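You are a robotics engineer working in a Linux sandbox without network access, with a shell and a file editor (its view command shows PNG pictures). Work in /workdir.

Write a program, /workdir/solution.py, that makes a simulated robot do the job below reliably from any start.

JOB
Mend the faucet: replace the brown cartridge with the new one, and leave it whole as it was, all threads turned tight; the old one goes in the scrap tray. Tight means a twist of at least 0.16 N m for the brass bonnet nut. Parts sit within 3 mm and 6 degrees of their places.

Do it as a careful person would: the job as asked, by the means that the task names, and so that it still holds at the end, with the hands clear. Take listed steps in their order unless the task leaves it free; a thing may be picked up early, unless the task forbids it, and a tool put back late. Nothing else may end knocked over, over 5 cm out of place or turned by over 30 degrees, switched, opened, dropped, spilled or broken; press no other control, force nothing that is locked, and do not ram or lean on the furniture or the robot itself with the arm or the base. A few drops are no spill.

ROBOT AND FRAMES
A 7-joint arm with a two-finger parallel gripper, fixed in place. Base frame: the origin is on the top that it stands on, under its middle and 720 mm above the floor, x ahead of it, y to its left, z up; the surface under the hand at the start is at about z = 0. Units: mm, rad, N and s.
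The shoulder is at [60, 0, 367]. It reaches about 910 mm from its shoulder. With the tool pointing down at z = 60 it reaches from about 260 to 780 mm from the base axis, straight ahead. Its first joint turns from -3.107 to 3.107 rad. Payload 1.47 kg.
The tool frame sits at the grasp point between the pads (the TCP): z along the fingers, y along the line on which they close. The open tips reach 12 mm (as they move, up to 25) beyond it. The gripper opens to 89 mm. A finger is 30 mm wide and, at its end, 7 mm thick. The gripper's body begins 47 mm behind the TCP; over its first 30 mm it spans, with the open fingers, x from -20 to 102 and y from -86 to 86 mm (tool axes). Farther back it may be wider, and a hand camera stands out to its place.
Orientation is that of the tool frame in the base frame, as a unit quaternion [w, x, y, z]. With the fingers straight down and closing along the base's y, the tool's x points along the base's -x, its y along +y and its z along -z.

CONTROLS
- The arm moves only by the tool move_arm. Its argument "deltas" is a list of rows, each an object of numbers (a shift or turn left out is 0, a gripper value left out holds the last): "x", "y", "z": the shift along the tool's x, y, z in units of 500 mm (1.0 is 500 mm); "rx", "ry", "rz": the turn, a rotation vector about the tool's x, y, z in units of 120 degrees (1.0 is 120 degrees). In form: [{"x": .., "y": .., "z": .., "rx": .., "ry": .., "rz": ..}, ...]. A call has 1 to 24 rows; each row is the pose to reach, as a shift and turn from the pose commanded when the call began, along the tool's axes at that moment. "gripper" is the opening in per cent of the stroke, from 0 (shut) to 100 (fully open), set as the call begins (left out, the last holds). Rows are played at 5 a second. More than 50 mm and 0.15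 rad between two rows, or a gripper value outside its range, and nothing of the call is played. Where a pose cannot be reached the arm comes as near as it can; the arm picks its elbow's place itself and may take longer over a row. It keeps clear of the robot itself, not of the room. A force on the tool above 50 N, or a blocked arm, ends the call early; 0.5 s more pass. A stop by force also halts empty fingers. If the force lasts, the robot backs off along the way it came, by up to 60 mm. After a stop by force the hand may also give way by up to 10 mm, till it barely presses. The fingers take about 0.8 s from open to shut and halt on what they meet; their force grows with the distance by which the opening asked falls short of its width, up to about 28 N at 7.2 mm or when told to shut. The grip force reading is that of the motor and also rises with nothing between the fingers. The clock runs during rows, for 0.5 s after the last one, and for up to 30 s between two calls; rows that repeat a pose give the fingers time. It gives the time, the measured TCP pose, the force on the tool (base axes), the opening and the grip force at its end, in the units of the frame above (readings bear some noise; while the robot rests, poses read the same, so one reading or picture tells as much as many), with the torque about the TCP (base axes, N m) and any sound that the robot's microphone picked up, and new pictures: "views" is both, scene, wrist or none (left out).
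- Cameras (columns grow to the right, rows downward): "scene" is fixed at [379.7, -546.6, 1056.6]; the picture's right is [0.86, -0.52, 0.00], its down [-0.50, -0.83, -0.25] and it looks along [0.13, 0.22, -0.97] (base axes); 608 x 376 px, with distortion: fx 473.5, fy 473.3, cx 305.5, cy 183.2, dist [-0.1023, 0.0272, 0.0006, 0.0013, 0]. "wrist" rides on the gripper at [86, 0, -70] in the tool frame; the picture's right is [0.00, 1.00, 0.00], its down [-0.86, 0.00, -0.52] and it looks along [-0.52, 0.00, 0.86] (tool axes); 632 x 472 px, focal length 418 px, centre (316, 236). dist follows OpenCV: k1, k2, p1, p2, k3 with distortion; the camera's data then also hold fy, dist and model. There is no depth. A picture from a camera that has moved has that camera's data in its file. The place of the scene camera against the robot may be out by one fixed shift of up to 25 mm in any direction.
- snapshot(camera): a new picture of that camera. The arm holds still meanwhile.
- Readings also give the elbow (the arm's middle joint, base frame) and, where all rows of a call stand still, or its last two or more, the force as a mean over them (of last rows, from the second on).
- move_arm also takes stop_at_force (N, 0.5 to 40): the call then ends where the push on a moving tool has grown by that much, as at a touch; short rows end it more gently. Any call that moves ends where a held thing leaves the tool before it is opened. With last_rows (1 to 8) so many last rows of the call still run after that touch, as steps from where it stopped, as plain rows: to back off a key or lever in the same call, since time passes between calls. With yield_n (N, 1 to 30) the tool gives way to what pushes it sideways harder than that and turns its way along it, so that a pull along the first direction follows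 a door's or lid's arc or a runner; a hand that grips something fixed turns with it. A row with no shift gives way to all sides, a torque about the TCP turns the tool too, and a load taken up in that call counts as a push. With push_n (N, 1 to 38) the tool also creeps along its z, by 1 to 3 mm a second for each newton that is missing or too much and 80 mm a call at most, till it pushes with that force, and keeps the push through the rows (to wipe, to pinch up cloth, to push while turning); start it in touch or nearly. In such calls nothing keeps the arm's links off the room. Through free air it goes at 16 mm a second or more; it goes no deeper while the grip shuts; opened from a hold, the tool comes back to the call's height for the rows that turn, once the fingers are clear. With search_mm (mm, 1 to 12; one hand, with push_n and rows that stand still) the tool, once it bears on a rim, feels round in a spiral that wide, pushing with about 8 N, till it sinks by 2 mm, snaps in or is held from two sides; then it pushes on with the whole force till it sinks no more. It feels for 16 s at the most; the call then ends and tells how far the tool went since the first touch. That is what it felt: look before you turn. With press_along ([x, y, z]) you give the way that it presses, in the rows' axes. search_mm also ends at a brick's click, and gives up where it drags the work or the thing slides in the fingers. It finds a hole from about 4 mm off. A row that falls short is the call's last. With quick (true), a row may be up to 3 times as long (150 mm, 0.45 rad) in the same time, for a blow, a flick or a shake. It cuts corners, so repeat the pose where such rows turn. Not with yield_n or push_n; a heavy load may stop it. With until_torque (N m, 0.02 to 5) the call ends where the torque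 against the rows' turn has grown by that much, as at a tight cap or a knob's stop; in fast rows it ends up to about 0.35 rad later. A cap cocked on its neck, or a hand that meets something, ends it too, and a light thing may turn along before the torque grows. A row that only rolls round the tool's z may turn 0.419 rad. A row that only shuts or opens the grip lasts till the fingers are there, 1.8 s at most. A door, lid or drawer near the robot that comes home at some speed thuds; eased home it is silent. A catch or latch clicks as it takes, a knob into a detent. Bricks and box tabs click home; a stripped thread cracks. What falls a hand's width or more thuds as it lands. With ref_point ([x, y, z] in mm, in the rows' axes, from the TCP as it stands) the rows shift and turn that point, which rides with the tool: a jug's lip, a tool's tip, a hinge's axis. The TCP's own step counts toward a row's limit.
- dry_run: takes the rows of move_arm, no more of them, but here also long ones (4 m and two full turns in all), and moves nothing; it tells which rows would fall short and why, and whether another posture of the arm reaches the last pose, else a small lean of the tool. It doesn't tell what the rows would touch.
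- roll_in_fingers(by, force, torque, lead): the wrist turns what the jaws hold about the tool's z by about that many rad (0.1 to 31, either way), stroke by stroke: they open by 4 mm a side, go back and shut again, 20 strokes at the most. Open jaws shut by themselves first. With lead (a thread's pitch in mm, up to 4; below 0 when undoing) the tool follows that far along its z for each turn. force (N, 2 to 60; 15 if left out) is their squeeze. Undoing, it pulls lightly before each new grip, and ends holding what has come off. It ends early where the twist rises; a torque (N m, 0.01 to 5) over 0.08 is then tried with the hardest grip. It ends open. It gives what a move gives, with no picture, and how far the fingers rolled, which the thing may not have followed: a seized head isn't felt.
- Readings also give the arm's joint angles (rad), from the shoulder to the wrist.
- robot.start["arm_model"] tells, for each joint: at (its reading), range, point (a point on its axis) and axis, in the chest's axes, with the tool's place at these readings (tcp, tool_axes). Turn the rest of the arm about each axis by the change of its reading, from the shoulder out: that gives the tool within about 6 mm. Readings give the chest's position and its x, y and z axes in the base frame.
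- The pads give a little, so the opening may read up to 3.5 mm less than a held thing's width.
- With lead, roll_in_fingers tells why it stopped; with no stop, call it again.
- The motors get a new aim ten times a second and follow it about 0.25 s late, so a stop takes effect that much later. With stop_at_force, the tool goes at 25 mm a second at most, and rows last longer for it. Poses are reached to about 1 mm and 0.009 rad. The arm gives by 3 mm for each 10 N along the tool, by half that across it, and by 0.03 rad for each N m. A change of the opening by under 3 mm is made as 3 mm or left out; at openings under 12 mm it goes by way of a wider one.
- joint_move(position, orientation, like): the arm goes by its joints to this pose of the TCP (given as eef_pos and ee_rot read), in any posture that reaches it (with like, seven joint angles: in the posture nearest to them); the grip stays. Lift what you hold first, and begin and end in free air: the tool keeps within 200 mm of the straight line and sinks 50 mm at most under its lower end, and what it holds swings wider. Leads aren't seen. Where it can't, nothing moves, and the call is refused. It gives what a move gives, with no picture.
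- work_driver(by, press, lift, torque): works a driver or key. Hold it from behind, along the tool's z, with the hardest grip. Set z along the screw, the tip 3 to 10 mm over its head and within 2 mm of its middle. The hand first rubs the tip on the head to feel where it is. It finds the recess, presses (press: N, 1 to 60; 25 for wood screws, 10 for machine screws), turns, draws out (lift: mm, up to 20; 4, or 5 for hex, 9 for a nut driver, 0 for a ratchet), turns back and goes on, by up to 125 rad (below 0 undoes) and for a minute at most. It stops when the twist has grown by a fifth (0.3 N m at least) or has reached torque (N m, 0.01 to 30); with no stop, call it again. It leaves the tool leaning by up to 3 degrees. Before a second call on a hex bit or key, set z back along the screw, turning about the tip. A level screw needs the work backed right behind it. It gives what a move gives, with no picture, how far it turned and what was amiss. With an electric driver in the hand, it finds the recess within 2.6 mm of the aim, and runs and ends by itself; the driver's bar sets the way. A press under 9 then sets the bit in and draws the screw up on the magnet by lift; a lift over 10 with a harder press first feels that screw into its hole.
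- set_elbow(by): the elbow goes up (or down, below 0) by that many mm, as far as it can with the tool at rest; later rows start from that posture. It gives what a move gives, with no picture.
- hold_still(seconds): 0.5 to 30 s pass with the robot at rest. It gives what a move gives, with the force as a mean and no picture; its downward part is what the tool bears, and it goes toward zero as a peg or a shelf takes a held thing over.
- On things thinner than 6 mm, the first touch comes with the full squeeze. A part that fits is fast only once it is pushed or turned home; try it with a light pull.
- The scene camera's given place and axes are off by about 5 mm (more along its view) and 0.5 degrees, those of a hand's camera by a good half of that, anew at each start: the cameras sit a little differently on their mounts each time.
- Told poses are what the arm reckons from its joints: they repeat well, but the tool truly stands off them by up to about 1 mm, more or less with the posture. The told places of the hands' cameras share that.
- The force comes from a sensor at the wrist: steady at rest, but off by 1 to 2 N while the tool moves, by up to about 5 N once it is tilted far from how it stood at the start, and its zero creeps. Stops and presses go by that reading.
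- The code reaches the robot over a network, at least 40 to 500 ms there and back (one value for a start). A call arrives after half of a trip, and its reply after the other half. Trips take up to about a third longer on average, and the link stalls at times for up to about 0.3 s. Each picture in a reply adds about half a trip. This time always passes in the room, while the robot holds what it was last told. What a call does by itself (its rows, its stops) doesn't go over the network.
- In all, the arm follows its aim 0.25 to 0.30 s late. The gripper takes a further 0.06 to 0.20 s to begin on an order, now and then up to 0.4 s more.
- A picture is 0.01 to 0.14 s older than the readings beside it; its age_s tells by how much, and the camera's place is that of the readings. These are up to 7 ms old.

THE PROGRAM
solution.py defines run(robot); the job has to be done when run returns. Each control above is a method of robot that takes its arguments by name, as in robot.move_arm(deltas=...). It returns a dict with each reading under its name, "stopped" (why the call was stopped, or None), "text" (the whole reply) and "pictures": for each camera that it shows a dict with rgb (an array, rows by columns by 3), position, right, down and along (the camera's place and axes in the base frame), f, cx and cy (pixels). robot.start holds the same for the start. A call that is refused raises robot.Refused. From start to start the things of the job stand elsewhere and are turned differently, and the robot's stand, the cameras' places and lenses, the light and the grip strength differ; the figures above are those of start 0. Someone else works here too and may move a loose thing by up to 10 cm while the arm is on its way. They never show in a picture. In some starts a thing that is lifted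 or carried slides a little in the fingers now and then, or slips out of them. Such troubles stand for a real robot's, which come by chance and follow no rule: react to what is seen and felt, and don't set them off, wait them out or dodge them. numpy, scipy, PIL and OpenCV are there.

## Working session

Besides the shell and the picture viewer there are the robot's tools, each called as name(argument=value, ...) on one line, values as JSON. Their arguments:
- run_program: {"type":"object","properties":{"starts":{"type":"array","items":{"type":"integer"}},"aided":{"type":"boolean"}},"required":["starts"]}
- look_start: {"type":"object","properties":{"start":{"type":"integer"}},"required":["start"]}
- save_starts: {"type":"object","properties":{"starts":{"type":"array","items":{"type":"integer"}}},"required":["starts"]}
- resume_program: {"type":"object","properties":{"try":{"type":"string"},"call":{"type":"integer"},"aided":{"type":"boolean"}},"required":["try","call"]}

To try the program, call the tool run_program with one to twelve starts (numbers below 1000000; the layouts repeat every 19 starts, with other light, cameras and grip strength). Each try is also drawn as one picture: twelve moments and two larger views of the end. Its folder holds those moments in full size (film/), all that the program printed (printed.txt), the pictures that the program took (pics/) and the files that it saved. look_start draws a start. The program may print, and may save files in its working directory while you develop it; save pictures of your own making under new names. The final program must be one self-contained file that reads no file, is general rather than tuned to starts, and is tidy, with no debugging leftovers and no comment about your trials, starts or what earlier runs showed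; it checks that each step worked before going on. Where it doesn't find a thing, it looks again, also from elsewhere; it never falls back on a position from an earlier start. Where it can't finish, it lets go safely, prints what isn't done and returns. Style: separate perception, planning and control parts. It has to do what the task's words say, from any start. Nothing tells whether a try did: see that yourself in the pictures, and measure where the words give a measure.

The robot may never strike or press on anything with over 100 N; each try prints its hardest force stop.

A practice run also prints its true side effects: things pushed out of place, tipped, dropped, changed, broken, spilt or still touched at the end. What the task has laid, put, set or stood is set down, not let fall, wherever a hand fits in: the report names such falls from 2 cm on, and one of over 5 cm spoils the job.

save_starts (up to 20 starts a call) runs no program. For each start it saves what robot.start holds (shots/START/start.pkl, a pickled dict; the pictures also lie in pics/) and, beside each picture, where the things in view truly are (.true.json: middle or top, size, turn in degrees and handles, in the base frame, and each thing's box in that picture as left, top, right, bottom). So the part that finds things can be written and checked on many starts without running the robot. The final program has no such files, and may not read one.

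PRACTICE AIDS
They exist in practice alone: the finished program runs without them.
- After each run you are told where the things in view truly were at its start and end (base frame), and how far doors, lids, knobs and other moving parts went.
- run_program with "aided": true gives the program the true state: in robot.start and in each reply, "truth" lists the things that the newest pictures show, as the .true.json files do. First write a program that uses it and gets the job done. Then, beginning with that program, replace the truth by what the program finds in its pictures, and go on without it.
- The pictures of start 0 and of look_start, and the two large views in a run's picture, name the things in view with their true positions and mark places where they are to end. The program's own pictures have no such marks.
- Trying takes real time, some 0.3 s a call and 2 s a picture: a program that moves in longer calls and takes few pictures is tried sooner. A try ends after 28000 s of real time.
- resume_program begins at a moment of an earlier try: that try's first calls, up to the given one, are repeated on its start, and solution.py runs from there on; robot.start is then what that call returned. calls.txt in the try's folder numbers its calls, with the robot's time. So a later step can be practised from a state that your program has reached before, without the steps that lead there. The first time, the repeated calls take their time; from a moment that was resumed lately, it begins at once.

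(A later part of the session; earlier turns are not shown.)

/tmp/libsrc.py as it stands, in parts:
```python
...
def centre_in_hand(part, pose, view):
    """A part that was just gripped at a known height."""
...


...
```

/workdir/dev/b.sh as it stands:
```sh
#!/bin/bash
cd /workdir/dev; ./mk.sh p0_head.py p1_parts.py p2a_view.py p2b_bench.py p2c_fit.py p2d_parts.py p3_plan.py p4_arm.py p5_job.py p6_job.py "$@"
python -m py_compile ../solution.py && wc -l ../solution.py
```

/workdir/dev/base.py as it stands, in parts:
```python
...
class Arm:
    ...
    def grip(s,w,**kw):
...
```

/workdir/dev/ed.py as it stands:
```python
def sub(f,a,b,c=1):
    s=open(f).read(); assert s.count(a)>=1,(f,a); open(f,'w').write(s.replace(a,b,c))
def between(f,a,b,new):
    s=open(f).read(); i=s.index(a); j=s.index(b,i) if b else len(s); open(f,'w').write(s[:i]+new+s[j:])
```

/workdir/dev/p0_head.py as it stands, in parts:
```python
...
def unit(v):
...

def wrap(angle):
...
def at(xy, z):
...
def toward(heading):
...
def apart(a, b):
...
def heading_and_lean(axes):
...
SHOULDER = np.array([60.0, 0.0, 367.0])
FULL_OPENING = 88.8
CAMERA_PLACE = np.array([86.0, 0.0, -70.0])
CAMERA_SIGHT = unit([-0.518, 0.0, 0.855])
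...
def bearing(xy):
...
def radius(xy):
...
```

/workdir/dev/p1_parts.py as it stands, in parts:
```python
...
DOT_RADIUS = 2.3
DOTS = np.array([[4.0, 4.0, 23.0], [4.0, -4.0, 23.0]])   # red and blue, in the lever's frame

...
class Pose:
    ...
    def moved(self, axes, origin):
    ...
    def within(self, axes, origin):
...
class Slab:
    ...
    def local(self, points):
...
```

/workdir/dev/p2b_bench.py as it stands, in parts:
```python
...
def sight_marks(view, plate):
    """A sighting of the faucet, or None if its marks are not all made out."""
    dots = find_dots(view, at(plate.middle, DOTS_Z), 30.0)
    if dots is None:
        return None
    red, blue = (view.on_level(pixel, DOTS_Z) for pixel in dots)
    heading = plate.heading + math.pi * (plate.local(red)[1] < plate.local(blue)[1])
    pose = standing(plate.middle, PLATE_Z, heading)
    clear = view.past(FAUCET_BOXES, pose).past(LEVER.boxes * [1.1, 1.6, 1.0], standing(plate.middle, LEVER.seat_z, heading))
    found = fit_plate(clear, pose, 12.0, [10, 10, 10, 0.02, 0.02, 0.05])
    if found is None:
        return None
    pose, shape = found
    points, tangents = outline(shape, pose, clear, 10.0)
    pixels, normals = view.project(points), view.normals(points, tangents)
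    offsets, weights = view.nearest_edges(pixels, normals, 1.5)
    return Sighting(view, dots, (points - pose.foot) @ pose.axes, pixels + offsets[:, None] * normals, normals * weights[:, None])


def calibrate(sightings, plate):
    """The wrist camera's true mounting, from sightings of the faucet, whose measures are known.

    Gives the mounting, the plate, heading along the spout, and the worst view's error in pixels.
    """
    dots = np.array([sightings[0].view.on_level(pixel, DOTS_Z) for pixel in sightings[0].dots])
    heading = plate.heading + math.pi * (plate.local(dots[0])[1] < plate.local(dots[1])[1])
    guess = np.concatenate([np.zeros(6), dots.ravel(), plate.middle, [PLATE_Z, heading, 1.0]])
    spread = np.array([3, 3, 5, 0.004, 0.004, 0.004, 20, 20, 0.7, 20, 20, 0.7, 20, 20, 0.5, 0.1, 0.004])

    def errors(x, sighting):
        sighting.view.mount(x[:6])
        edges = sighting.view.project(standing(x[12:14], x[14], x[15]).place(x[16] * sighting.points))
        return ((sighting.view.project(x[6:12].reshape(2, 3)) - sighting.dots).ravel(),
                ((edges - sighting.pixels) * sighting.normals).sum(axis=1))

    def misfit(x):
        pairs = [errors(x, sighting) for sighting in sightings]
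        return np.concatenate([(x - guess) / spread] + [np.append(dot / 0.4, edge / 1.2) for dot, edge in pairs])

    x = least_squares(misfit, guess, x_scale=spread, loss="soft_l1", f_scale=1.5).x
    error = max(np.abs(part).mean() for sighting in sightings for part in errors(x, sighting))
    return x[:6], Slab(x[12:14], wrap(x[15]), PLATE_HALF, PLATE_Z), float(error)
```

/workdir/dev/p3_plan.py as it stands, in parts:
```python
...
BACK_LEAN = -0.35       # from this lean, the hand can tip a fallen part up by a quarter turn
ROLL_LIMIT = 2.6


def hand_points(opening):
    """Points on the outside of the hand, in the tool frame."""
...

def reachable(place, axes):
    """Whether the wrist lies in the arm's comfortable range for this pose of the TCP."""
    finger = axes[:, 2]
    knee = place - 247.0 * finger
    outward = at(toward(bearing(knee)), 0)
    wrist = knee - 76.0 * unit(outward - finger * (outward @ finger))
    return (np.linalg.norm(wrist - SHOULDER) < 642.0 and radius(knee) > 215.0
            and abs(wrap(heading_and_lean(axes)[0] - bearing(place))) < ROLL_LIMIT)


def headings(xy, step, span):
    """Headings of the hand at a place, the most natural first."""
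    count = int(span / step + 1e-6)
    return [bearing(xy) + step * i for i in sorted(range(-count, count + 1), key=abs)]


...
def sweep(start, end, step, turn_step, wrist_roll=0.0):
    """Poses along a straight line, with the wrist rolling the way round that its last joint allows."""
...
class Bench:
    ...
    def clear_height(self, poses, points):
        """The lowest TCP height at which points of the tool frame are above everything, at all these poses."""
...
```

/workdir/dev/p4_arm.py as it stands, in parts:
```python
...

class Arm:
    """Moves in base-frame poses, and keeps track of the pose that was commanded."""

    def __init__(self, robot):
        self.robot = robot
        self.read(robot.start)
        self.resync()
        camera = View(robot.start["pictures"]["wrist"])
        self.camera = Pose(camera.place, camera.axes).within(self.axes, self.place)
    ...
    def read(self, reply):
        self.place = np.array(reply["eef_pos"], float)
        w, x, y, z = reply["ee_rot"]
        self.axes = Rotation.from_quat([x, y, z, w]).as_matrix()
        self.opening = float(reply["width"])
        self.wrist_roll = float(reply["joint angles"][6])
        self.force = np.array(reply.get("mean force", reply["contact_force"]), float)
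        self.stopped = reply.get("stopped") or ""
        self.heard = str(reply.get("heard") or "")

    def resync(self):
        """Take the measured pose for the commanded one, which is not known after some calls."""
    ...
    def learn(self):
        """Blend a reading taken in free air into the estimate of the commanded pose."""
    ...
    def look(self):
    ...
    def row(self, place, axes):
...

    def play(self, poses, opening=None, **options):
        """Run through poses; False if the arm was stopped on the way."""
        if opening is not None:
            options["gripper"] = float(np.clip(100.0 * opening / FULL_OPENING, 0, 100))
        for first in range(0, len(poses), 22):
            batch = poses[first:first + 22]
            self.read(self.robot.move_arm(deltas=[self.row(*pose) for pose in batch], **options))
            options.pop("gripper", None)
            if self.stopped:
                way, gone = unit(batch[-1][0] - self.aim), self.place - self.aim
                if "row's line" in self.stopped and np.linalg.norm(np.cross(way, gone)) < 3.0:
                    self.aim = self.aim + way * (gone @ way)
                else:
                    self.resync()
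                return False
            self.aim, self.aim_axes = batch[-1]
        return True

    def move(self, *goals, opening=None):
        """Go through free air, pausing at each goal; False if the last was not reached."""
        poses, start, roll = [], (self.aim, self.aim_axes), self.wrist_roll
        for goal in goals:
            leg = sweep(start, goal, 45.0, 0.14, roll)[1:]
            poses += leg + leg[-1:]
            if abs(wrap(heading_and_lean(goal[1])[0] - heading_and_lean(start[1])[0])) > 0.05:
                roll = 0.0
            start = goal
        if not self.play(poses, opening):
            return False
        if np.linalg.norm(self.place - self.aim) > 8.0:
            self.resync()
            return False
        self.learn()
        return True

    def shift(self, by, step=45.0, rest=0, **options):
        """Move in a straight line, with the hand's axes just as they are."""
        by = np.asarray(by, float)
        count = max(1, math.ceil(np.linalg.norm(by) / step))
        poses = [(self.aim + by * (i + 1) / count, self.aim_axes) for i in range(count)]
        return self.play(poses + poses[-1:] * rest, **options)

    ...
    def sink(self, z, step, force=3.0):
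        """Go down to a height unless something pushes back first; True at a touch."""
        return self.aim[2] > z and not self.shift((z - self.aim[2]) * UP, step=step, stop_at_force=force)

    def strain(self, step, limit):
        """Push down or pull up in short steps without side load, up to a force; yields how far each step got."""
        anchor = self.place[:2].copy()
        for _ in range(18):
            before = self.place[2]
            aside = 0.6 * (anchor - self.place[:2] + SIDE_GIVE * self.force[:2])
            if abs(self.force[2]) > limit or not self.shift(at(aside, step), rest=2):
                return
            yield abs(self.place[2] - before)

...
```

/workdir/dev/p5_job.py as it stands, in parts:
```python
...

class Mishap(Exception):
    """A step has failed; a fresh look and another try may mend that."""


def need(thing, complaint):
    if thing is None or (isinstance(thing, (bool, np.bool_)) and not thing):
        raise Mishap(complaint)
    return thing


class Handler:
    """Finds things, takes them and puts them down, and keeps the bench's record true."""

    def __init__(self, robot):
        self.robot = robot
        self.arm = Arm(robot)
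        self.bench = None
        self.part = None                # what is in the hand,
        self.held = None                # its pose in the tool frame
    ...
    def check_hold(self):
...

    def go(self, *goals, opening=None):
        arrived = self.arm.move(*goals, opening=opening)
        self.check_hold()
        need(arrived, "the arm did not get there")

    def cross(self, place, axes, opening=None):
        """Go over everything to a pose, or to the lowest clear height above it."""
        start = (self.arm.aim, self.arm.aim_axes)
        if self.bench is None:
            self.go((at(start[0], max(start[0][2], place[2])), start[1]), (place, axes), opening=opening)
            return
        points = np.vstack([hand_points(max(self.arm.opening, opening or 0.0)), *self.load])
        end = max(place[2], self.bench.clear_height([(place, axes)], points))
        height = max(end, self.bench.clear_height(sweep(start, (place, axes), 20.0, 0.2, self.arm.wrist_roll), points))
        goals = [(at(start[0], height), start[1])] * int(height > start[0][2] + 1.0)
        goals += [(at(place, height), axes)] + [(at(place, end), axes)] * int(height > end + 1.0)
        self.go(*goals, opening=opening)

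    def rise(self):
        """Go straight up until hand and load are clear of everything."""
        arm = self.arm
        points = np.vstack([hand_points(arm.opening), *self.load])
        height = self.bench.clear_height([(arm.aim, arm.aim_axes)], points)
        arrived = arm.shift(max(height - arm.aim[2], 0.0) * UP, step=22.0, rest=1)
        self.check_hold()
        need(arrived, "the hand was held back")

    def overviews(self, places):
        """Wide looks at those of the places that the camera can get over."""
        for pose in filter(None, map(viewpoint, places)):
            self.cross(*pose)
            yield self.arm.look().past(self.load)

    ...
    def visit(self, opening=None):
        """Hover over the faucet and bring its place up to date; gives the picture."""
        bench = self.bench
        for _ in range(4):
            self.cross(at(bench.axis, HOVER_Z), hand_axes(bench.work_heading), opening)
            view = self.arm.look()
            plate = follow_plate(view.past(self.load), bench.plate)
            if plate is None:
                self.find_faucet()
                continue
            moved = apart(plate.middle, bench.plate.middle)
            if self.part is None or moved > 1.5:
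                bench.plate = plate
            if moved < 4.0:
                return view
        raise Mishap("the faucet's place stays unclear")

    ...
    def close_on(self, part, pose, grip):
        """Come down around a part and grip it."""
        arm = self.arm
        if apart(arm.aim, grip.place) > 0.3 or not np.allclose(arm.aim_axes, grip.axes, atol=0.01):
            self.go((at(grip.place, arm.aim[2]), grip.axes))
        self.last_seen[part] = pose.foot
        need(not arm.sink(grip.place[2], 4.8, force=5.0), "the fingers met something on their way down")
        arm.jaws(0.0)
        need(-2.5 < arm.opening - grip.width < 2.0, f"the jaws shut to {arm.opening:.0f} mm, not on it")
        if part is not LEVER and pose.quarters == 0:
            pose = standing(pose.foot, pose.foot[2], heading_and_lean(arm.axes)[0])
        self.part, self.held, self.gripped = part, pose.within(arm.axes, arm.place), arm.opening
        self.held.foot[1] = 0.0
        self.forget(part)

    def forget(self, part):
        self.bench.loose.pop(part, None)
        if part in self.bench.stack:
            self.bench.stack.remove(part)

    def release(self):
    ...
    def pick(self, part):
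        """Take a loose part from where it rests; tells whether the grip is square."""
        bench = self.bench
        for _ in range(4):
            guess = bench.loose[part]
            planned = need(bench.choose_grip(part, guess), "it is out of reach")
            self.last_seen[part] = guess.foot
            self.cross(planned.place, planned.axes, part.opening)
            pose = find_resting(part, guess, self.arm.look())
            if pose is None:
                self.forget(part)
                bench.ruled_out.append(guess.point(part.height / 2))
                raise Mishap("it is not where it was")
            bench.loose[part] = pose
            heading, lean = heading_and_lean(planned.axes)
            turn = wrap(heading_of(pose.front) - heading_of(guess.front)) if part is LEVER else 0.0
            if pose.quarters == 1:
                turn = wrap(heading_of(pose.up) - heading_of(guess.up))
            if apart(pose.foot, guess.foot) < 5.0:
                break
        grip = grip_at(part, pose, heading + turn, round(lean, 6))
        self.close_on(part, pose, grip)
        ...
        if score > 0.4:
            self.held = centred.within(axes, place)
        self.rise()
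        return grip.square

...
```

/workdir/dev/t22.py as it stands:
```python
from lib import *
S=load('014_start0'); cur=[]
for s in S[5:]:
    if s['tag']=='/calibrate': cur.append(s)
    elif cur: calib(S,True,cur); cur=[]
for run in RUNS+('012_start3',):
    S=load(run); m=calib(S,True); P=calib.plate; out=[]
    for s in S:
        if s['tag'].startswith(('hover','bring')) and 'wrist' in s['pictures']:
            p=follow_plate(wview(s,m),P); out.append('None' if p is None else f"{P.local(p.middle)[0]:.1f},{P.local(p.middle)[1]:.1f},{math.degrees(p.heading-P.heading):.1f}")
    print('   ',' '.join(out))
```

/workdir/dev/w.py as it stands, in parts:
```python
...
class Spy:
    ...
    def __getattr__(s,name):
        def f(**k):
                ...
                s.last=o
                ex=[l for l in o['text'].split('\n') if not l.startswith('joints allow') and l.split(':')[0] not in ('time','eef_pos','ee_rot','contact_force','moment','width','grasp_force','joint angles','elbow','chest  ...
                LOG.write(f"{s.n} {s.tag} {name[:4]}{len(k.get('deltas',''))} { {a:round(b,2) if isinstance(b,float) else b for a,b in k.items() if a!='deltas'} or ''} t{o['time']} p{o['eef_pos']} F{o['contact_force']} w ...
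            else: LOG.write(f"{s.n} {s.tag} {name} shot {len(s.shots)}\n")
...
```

```bash
cd /workdir/dev && python - <<'EOF'
from ed import *
sub('p1_parts.py','DOTS = np.array([[4.0, 4.0, 23.0], [4.0, -4.0, 23.0]])','DOTS = np.array([[4.0, -4.0, 23.0], [4.0, 4.0, 23.0]])')
sub('p2b_bench.py','(plate.local(red)[1] < plate.local(blue)[1])','(plate.local(red)[1] > plate.local(blue)[1])')
sub('p2b_bench.py','(plate.local(dots[0])[1] < plate.local(dots[1])[1])','(plate.local(dots[0])[1] > plate.local(dots[1])[1])')
between('p3_plan.py','def reachable','def headings','''def stretch(place, axes):
    """The distance from the shoulder to the wrist at this pose of the TCP."""
    finger = axes[:, 2]
    knee = place - HAND_LENGTH * finger
    outward = at(toward(bearing(knee)), 0)
    return np.linalg.norm(knee - 76.0 * unit(outward - finger * (outward @ finger)) - SHOULDER)


def reachable(place, axes):
    return (stretch(place, axes) < FULL_STRETCH and radius(place - HAND_LENGTH * axes[:, 2]) > 215.0
            and abs(wrap(heading_and_lean(axes)[0] - bearing(place))) < ROLL_LIMIT)


def drawn_in(place, axes):
    """The pose, brought toward the robot as far as its reach demands."""
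    while stretch(place, axes) > FULL_STRETCH + 2.0 and radius(place) > 400.0:
        place = place - at(2.0 * toward(bearing(place)), 0.0)
    return place, axes


''')
sub('p3_plan.py','ROLL_LIMIT = 2.6\n','')
sub('p0_head.py','FULL_OPENING = 88.8\n','FULL_STRETCH = 640.0        # from the shoulder to the wrist, with the elbow still a little bent\nHAND_LENGTH = 247.0         # from the wrist to the TCP\nROLL_LIMIT = 2.6\nFULL_OPENING = 88.8\n')
between('p5_job.py','class Mishap','class Handler','')
sub('p4_arm.py','class Arm:','''class Mishap(Exception):
    """A step has failed; a fresh look and another try may mend that."""


def need(thing, complaint):
    if thing is None or (isinstance(thing, (bool, np.bool_)) and not thing):
        raise Mishap(complaint)
    return thing


class Arm:''')
sub('p4_arm.py','''        self.force = np''','''        self.elbow = np.array(reply["elbow"], float)
        self.force = np''')
between('p4_arm.py','    def play','    def shift','''    def play(self, poses, opening=None, **options):
        """Run through poses; True if a touch that was asked for ended them early."""
        if opening is not None:
            options["gripper"] = float(np.clip(100.0 * opening / FULL_OPENING, 0, 100))
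        for first in range(0, len(poses), 24):
            batch = poses[first:first + 24]
            self.read(self.robot.move_arm(deltas=[self.row(*pose) for pose in batch], **options))
            options.pop("gripper", None)
            if "as much as was asked" in self.stopped:
                way = unit(batch[-1][0] - self.aim)
                self.aim = self.aim + way * ((self.place - self.aim) @ way)
                return True
            self.aim, self.aim_axes = batch[-1]
            if self.stopped or np.linalg.norm(self.place - self.aim) > 7.0 + 0.4 * np.linalg.norm(self.force):
                self.resync()
                raise Mishap(self.stopped or "the arm fell short")
        return False

    def move(self, *goals, opening=None):
        """Go through free air, pausing at each goal."""
        poses, start, roll = [], (self.aim, self.aim_axes), self.wrist_roll
        for goal in goals:
            if np.linalg.norm(goal[0] - start[0]) > 0.3 or not np.allclose(goal[1], start[1], atol=0.006):
                leg = sweep(start, goal, 45.0, 0.14, roll)[1:]
                poses += leg + leg[-1:]
                if abs(wrap(heading_and_lean(goal[1])[0] - heading_and_lean(start[1])[0])) > 0.05:
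                    roll = 0.0
                start = goal
        if opening is not None and abs(opening - self.opening) > 1.5:
            poses += [start] * (3 - len(poses))
        if poses:
            self.play(poses, opening)
            self.learn()

    def raise_elbow(self):
        """Bring the elbow back up if it has swung out to a side, where it could touch things."""
        wrist = self.place - HAND_LENGTH * self.axes[:, 2]
        if abs((self.elbow - SHOULDER)[:2] @ toward(bearing(wrist) + math.pi / 2)) > 75.0:
            self.read(self.robot.set_elbow(by=300.0))

''')
sub('p4_arm.py','return self.aim[2] > z and not self.shift(','return self.aim[2] > z and self.shift(')
sub('p4_arm.py','''            if abs(self.force[2]) > limit or not self.shift(at(aside, step), rest=2):
                return
''','''            if abs(self.force[2]) > limit:
                return
            self.shift(at(aside, step), rest=2)
''')
between('p5_job.py','    def go(','    def overviews','''    def go(self, *goals, opening=None):
        self.arm.move(*goals, opening=opening)
        self.check_hold()

    def cross(self, place, axes, opening=None):
        """Go over everything to a pose, or to the lowest clear height above it."""
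        arm = self.arm
        start = (arm.aim, arm.aim_axes)
        end, height = place[2], max(place[2], arm.aim[2])
        if self.bench:
            points = np.vstack([hand_points(max(arm.opening, opening or 0.0)), *self.load])
            end = max(end, self.bench.clear_height([(place, axes)], points))
            height = max(end, self.bench.clear_height(sweep(start, (place, axes), 20.0, 0.2, arm.wrist_roll), points))
        goals = [(at(arm.aim, max(height, arm.aim[2])), arm.aim_axes), (at(place, height), axes), (at(place, end), axes)]
        arm.raise_elbow()
        self.go(*(drawn_in(*goal) for goal in goals), opening=opening)
        arm.raise_elbow()

    def rise(self):
        """Go straight up until hand and load are clear of everything."""
        arm = self.arm
        height = self.bench.clear_height([(arm.aim, arm.aim_axes)], np.vstack([hand_points(arm.opening), *self.load]))
        if height > arm.aim[2]:
            arm.shift(drawn_in(at(arm.aim, height), arm.aim_axes)[0] - arm.aim, step=22.0, rest=1)
            self.check_hold()

''')
sub('p5_job.py','''        if apart(arm.aim, grip.place) > 0.3 or not np.allclose(arm.aim_axes, grip.axes, atol=0.01):
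            self.go((at(grip.place, arm.aim[2]), grip.axes))
''','''        self.go((at(grip.place, arm.aim[2]), grip.axes))
''')
sub('p5_job.py','''        self.held.foot[1] = 0.0
        self.forget(part)
''','''        self.held.foot[1] = 0.0
        self.forget(part)
        view = arm.look()
        place, axes, _ = view.hand
        centred, score = centre_in_hand(part, self.held.moved(axes, place), view)
        if score > 0.4:
            self.held = centred.within(axes, place)
''')
sub('p5_job.py','''        view = self.arm.look()
        place, axes, _ = view.hand
        centred, score = centre_in_hand(part, self.held.moved(axes, place), view)
        if score > 0.4:
            self.held = centred.within(axes, place)
        self.rise()
''','''        self.rise()
''')
sub('w.py'''.strip("'"),'''q7 {o['joint angles'][6]}''','''q7 {o['joint angles'][6]} E{o['elbow'][2]:.0f}''')
sub('w.py',"('time','eef_pos'","('stops so far','hardest press of base, trunk or arm so far','time','eef_pos'")
EOF
sed -i "s/ | sed -E \"s\/,? ?'hardest.*\/\/\" | cut/ | cut/" lg.sh; cat lg.sh; ./b.sh w.py; python t22.py 2>&1 | head -3
```

```text
#!/bin/bash
# lg.sh run from to : compact log
awk -v a=${2:-0} -v b=${3:-9999} '/^[0-9]/{n=$1} n>=a&&n<=b' /workdir/runs/$1/log.txt | sed -E "s/; the commanded pose now lies on the row's line, as far along as the tool got//; s/the force on the tool changed by as much as was asked/touch/; s/\{'stop_at_force': ([0-9.]+)\}/sf\1/; s/ +/ /g; s/\[ /[/g; s/\.0([],])/\1/g; s/up\[-?0\. -?0\. 57.3\]//g; s/ t0( |$)/ /g" | cut -c1-${4:-300}
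1816 ../solution.py
0.08 0.12 0.15 0.15 0.22 [ 1.63 -2.26 -2.94] [-0.11 -0.01  0.16] [-0.42  0.6 ] -89.44
0.10 0.17 0.24 0.32 [ 1.97 -2.21 -3.65] [-0.16 -0.1   0.39] [-0.67  0.67] -89.70
0.12 0.16 0.16 0.25 0.31 [ 2.13 -2.4  -3.36] [-0.18 -0.14  0.33] [-0.58  0.68] -89.64
```

run_program(starts=[2,3,4], aided=true)

```text
start 2: the program ran to its end; ended at 715 s after 300 calls; force stops 0; side effects: none; picture: runs/017_start2/film.png
truly, at the start (base frame, mm): faucet body middle [209.0, -315.0, 62.0], turned -17.0 degrees; new cartridge middle [779.0, -208.0, 52.0], turned -80.0 degrees; chrome faucet lever middle [208.0, -317.0, 169.0], turned -17.0 degrees; chrome dome cover middle [217.0, -288.0, 127.0], turned -17.0 degrees; scrap tray top [432.0, -206.0, 16.0], turned 2.0 degrees; leaflet middle [435.0, -28.0, 133.0], turned 0.0 degrees; white guest towel middle [384.0, 330.0, 176.0], its own corners [[275.0, 318.0, 60.0], [493.0, 320.0, 59.0], [494.0, 343.0, 88.0], [276.0, 340.0, 88.0]], 11% lying open; scrap tray middle [432.0, -206.0, 25.0], turned 2.0 degrees
truly, at the end (base frame, mm): faucet body middle [209.0, -315.0, 62.0], turned -17.0 degrees; chrome faucet lever middle [208.0, -319.0, 170.0], turned -17.0 degrees; chrome dome cover middle [217.0, -289.0, 127.0], turned -62.0 degrees; brown cartridge middle [431.0, -203.0, 56.0], turned 62.0 degrees; scrap tray top [432.0, -206.0, 16.0], turned 2.0 degrees; leaflet middle [435.0, -28.0, 133.0], turned 0.0 degrees; scrap tray middle [432.0, -206.0, 25.0], turned 2.0 degrees; faucet parts board middle [448.0, -315.0, 6.0], turned 0.0 degrees
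The faucet is mended.

start 3: the program ran to its end; ended at 950 s after 422 calls; force stops 0; side effects: none; picture: runs/017_start3/film.png
truly, at the start (base frame, mm): faucet body middle [133.0, -508.0, 62.0], turned -36.0 degrees; new cartridge middle [433.0, -745.0, 52.0], turned 140.0 degrees; chrome faucet lever middle [131.0, -510.0, 169.0], turned -36.0 degrees; chrome dome cover middle [149.0, -486.0, 127.0], turned -36.0 degrees; scrap tray top [368.0, -645.0, 16.0], turned 41.0 degrees; leaflet middle [319.0, -345.0, 133.0], turned -45.0 degrees
truly, at the end (base frame, mm): faucet body middle [133.0, -509.0, 62.0], turned -36.0 degrees; chrome faucet lever middle [132.0, -512.0, 170.0], turned -36.0 degrees; chrome dome cover middle [149.0, -486.0, 127.0], turned 10.0 degrees; brown cartridge middle [365.0, -633.0, 56.0], turned 26.0 degrees; scrap tray top [368.0, -645.0, 16.0], turned 41.0 degrees; scrap tray middle [368.0, -645.0, 25.0], turned 41.0 degrees; leaflet middle [319.0, -345.0, 133.0], turned -45.0 degrees; faucet parts board middle [125.0, -540.0, 6.0], turned -45.0 degrees; small red t-shirt middle [611.0, -757.0, 38.0], its own corners (two of the hem, then the upper outer ends) [[559.0, -815.0, 7.0], [597.0, -767.0, 6.0], [705.0, -791.0, 11.0], [519.0, -759.0, 6.0]], the middle of its top edge [692.0, -707.0, 7.0], 19% lying open
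new cartridge: the arm fell short
new cartridge: the arm fell short
new cartridge: the arm fell short
new cartridge: the arm fell short
limit ring: the jaws shut to 0 mm, not on it
limit ring: it is not where it was
The faucet is mended.

start 4: the program ran to its end; ended at 711 s after 304 calls; force stops 0; side effects: none; picture: runs/017_start4/film.png
truly, at the start (base frame, mm): faucet body middle [351.0, -327.0, 62.0], turned -38.0 degrees; new cartridge middle [745.0, -180.0, 52.0], turned -22.0 degrees; chrome faucet lever middle [350.0, -329.0, 169.0], turned -38.0 degrees; chrome dome cover middle [368.0, -306.0, 127.0], turned -38.0 degrees; scrap tray top [738.0, -354.0, 16.0], turned 47.0 degrees; leaflet middle [465.0, -29.0, 133.0], turned 1.0 degrees
truly, at the end (base frame, mm): faucet body middle [352.0, -325.0, 62.0], turned -36.0 degrees; chrome faucet lever middle [350.0, -326.0, 170.0], turned -37.0 degrees; chrome dome cover middle [369.0, -302.0, 127.0], turned -23.0 degrees; brown cartridge middle [739.0, -355.0, 56.0], turned 56.0 degrees; scrap tray top [738.0, -354.0, 16.0], turned 47.0 degrees; scrap tray middle [738.0, -354.0, 25.0], turned 47.0 degrees; faucet parts board middle [470.0, -293.0, 6.0], turned 0.0 degrees
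new cartridge: the arm fell short
new cartridge: the arm fell short
new cartridge: the arm fell short
new cartridge: the arm fell short
The faucet is mended.
```

```bash
cd /workdir/dev; grep -n "MISHAP\|leant" /workdir/runs/017_*/log.txt | cut -c1-200; n=$(awk '/^[0-9]/{n=$1} /MISHAP/{print n; exit}' /workdir/runs/017_start4/log.txt); ./lg.sh 017_start4 $((n-8)) $((n+45)) 260 | grep -v "snapshot"
```

```text
/workdir/runs/017_start3/log.txt:286:!!! MISHAP ('the arm fell short',)
/workdir/runs/017_start3/log.txt:292:!!! MISHAP ('the arm fell short',)
/workdir/runs/017_start3/log.txt:349:!!! MISHAP ('the arm fell short',)
/workdir/runs/017_start3/log.txt:355:!!! MISHAP ('the arm fell short',)
/workdir/runs/017_start3/log.txt:489:!!! MISHAP ('the jaws shut to 0 mm, not on it',)
/workdir/runs/017_start3/log.txt:497:!!! MISHAP ('it is not where it was',)
/workdir/runs/017_start4/log.txt:259:!!! MISHAP ('the arm fell short',)
/workdir/runs/017_start4/log.txt:266:!!! MISHAP ('the arm fell short',)
/workdir/runs/017_start4/log.txt:274:!!! MISHAP ('the arm fell short',)
/workdir/runs/017_start4/log.txt:279:!!! MISHAP ('the arm fell short',)
143 new cartridge/install.press_cartridge move3 t351.2 p[368.9, -303, 166.7] F[-0.7, 0.9, 12.7] w15.7 q7 1.47 E649 
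144 new cartridge/install.press_cartridge move3 t352.4 p[368.9, -303, 164.8] F[0, 0.8, 13.3] w15.7 q7 1.468 E649 
145 new cartridge/install.press_cartridge move3 t353.7 p[368.7, -302.7, 164] F[-0.9, 0.7, 16.2] w15.7 q7 1.471 E648 
146 new cartridge/install.press_cartridge move3 t354.9 p[369, -302.8, 163] F[-1.2, 1.6, 19.1] w15.7 q7 1.473 E648 
147 new cartridge/install.press_cartridge move3 t356.2 p[368.7, -302.9, 160.8] F[0, 0.9, 18.6] w15.7 q7 1.471 E648 
148 new cartridge/install.press_cartridge move3 t357.5 p[368.7, -302.7, 158.7] F[0, 0.8, 18.7] w15.7 q7 1.473 E647 
149 new cartridge/install.press_cartridge move3 t358.7 p[368.7, -302.8, 156.9] F[0.3, -0.3, 19.1] w15.7 q7 1.475 E647 
150 new cartridge/install.press_cartridge move3 t360.0 p[369, -302.9, 156.2] F[-0.8, 0.9, 24.2] w15.7 q7 1.477 E647 
151 new cartridge/install.press_cartridge move3 t361.2 p[368.9, -302.9, 155.5] F[-0.2, 0.9, 26.1] w15.7 q7 1.477 E647 
!!! MISHAP ('the arm fell short',)
152 new cartridge/recover move6 t363.0 p[368.9, -302.9, 155.4] F[0, 0.7, 26.1] w15.7 q7 1.478 E646 
153 new cartridge/install.lay_aside.withdraw.draw_out move3 t364.3 p[368.9, -302.9, 155.4] F[1.8, -1.4, 20.8] w15.7 q7 1.475 E647 
154 new cartridge/install.lay_aside.withdraw.draw_out move3 t365.5 p[368.7, -302.7, 155.5] F[3.3, -2.4, 16.2] w15.7 q7 1.477 E647 
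155 new cartridge/install.lay_aside.withdraw.draw_out move3 t366.8 p[368.7, -302.7, 155.5] F[3.3, -3.7, 10.8] w15.7 q7 1.477 E647 
156 new cartridge/install.lay_aside.withdraw.draw_out move3 t368.0 p[368.6, -302.6, 155.5] F[4.1, -3.3, 7] w15.7 q7 1.475 E647 
157 new cartridge/install.lay_aside.withdraw.draw_out move3 t369.3 p[368.4, -302.4, 155.7] F[3.8, -4.3, 2.4] w15.7 q7 1.475 E647 
!!! MISHAP ('the arm fell short',)
158 new cartridge/recover move6 t371.1 p[368.4, -302.4, 155.7] F[3.8, -4, 2.3] w15.7 q7 1.475 E647 
159 new cartridge/install.lay_aside.withdraw.draw_out move3 t372.4 p[368.2, -302.5, 155.7] F[4.7, -4, -1.7] w15.7 q7 1.473 E647 
160 new cartridge/install.lay_aside.withdraw.draw_out move3 t373.6 p[368, -302.4, 155.8] F[4.5, -4.9, -7.2] w15.7 q7 1.473 E647 
161 new cartridge/install.lay_aside.withdraw.draw_out move3 t374.9 p[367.7, -302.1, 156] F[4, -5.4, -10.3] w15.7 q7 1.475 E647 
162 new cartridge/install.lay_aside.withdraw.draw_out move3 t376.1 p[367.9, -302.1, 156.1] F[3.4, -5.4, -13.2] w15.7 q7 1.477 E647 
163 new cartridge/install.lay_aside.withdraw.draw_out move3 t377.4 p[367.8, -300.5, 156.6] F[3.7, -3, -16.6] w15.7 q7 1.468 E647 
164 new cartridge/install.lay_aside.withdraw.draw_out move3 t378.6 p[368.1, -300.9, 158.3] F[3.2, -1.1, -16] w15.7 q7 1.464 E647 
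!!! MISHAP ('the arm fell short',)
165 new cartridge/recover move6 t380.6 p[368.1, -300.9, 158.4] F[3.1, -1.2, -15.9] w15.7 q7 1.464 E647 
166 new cartridge/install.lay_aside.withdraw.draw_out move3 t381.8 p[369.4, -302, 164.9] F[-1.1, 2.4, -11.9] w15.7 q7 1.464 E648 
167 new cartridge/install.lay_aside.withdraw.draw_out move3 t383.1 p[369.1, -302.1, 167.3] F[-0.2, 2.3, -11.7] w15.7 q7 1.463 E649 
168 new cartridge/install.lay_aside.withdraw.draw_out move3 t384.3 p[369.2, -302.3, 175.1] F[0.2, -0.5, -0.4] w15.7 q7 1.463 E651 
!!! MISHAP ('the arm fell short',)
169 new cartridge/recover move6 t386.2 p[368.9, -302, 174.6] F[0.3, -0.4, -0.5] w15.7 q7 1.463 E651 
170 new cartridge/install.lay_aside.withdraw.draw_out move3 t387.4 p[369, -302.1, 177.4] F[0.2, -0.4, -0.7] w15.7 q7 1.463 E651 
171 new cartridge/install.lay_aside.withdraw.draw_out.rise move2 t388.4 p[369.1, -302.8, 187] F[0.4, -0.3, -0.4] w15.7 q7 1.457 E653 
 truth body [352, -324, 62] y-36.0 | new [369, -304, 166] y-136.0 | washer [540, -340, 15] y86.0 | ring [479, -400, 16] y46.0 | lever [483, -228, 24] y40.0 | cover [218, -234, 40] y47.0 
 > follow_in_hand(new cartridge, Pose([368.11 -303.53 124.98] h-127.0 up[-0.01 -0.09 57.3 ])) = (Pose([367.79 -303.54 126.53] h-127.0 up[0.14 0.11 57.3 ]), 0.61) [0.1s]
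 > choose_spot = ([550.98 -189.66 74.39], [-0.37 -0. ]) [0.0s]
173 new cartridge/install.lay_aside.park.cross.go move17 t392.8 p[550.4, -189.8, 166.1] F[0.2, -0.3, -0.6] w15.7 q7 0.201 E611 
 truth body [352, -324, 62] y-36.0 | new [552, -190, 145] y-30.0 | washer [540, -340, 15] y86.0 | lever [483, -228, 24] y40.0 | cover [218, -234, 40] y47.0 
 > follow_in_hand(new cartridge, Pose([550. -189.76 104.59] h-21.2 up[0.22 0.14 57.3 ])) = (Pose([549.79 -189.92 106.04] h-21.2 up[0.38 0.08 57.3 ]), 0.68) [0.1s]
 > choose_spot = ([550.98 -189.66 74.39], [-0.37 -0. ]) [0.0s]
175 new cartridge/install.lay_aside.park.cross.go move4 t394.5 p[551.7, -189.4, 167.3] F[0.3, -0.4, -0.5] w15.7 q7 0.202 E611 
176 new cartridge/install.lay_aside.park.set_down.go move2 t395.7 p[551.6, -189.3, 167.2] F[0.3, -0.3, -0.4] w15.7 q7 0.202 E611 
177 new cartridge/install.lay_aside.park.set_down move18 sf3.0 t400.0 p[551.3, -189.3, 82.8] F[0.3, -0.4, -0.1] w15.7 q7 0.271 E575 
178 new cartridge/install.lay_aside.park.set_down move7 sf3.0 t401.9 p[551, -189.4, 72.8] F[0.2, -0.2, 0.6] w15.7 q7 0.276 E570 ["stopped in row 7: touch"]
179 new cartridge/install.lay_aside.park.set_down.release move3 {'gripper': 45.05} t403.5 p[551, -189.4, 72.8] F[0.3, -0.2, -0.2] w40.3 q7 0.276 E570 
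180 new cartridge/install.lay_aside.park.set_down.rise move4 t405.2 p[551.2, -189.1, 128.7] F[0.1, -0.2, -0.1] w40.3 q7 0.218 E597 
 truth body [352, -324, 62] y-36.0 | new [553, -190, 52] y-31.0 | washer [540, -340, 15] y86.0 | lever [483, -228, 24] y40.0 | cover [218, -234, 40] y47.0 
 > find_resting(new cartridge, Pose([552.69 -189.49 11.2 ] h-21.1 up[-0.05 -0.31 57.3 ])) = Pose([550.6 -189.5 11.2] h-21.1 up[-0.05 -0.31 57.3 ]) [0.1s]
 > choose_grip = Grip([550.56 -189.7 73.41] [-0.37 0. ] True) [0.0s]
182 new cartridge/install.pick.cross.go move2 {'gripper': 45.05} t406.4 p[550.2, -189.4, 128.6] F[0.4, -0.2, -0.2] w40.3 q7 0.216 E597 
 truth body [352, -324, 62] y-36.0 | new [553, -190, 52] y-31.0 | washer [540, -340, 15] y86.0 | lever [483, -228, 24] y40.0 | cover [218, -234, 40] y47.0 
 > find_resting(new cartridge, Pose([550.6 -189.5 11.2] h-21.1 up[-0.05 -0.31 57.3 ])) = Pose([550.44 -189.84 11.2 ] h-21.1 up[-0.05 -0.31 57.3 ]) [0.1s]
184 new cartridge/install.pick.close_on.go move2 t407.7 p[550.3, -189.3, 128.5] F[0.3, -0.3, 0.1] w40.3 q7 0.216 E597 
185 new cartridge/install.pick.close_on move12 sf5.0 t410.8 p[550.5, -190.1, 73.6] F[0.4, -0.3, 0.2] w40.3 q7 0.257 E571 
186 new cartridge/install.pick.close_on move1 {'gripper': 0.0} t412.0 p[550.5, -190, 73.6] F[0.2, -0.3, 0] w15.7 q7 0.257 E571 
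 truth body [352, -324, 62] y-36.0 | new [553, -191, 52] y-31.0 t1 | lever [483, -228, 24] y40.0 | cover [218, -234, 40] y47.0 
 > centre_in_hand(new cartridge, Pose([548.48 -189.6 11.6 ] h-21.1 up[0.07 -0.09 57.3 ])) = (Pose([550.15 -190.01 11.6 ] h-21.1 up[0.07 -0.09 57.3 ]), 0.69) [0.1s]
188 new cartridge/install.pick.rise move6 t414.1 p[549.8, -189.5, 167.6] F[0.3, -0.3, -0.3] w15.7 q7 0.188 E612 
189 new cartridge/install.fit.visit.cross.go move18 t418.3 p[366.9, -303.9, 235.4] F[0.4, -0.2, -0.4] w15.7 q7 1.431 E660 
 truth body [352, -324, 62] y-36.0 | new [367, -306, 214] y-136.0 t1 | washer [540, -340, 15] y86.0 | ring [479, -400, 16] y46.0 | lever [483, -228, 24] y40.0 | cover [218, -234, 40] y47.0 
 > follow_plate(Slab([366.47 -303.93] h-126.88)) = Slab([366.6 -302. ] h-126.11) [0.1s]
 > follow_in_hand(new cartridge, Pose([366.16 -304.69 173.36] h-126.6 up[0.22 0.15 57.3 ])) = (Pose([366.16 -304.69 173.36] h-126.6 up[0.22 0.15 57.3 ]), 0.61) [0.1s]
191 new cartridge/install.fit.go move5 t420.3 p[368.2, -301.3, 180] F[0.3, -0.3, -0.3] w15.7 q7 1.433 E652 
192 new cartridge/install.fit.thread move13 sf3.0 t422.5 p[368.3, -301.1, 169.2] F[0.2, 0, 0.6] w15.7 q7 1.436 E650 ["stopped in row 8: touch"]
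193 new cartridge/install.press_cartridge move3 t423.8 p[368.4, -301.1, 169.2] F[-1.3, 1.2, 4.8] w15.7 q7 1.436 E650 
194 new cartridge/install.press_cartridge move3 t425.0 p[368.7, -301.3, 168.9] F[-2.2, 1.4, 10] w15.7 q7 1.44 E649 
195 new cartridge/install.press_cartridge move3 t426.2 p[368.8, -301.5, 168.7] F[-2.1, 3.3, 13.9] w15.7 q7 1.436 E649 
196 new cartridge/install.press_cartridge move3 t427.5 p[368.9, -301.6, 166.2] F[-0.5, 2.5, 14.2] w15.7 q7 1.435 E649 
```

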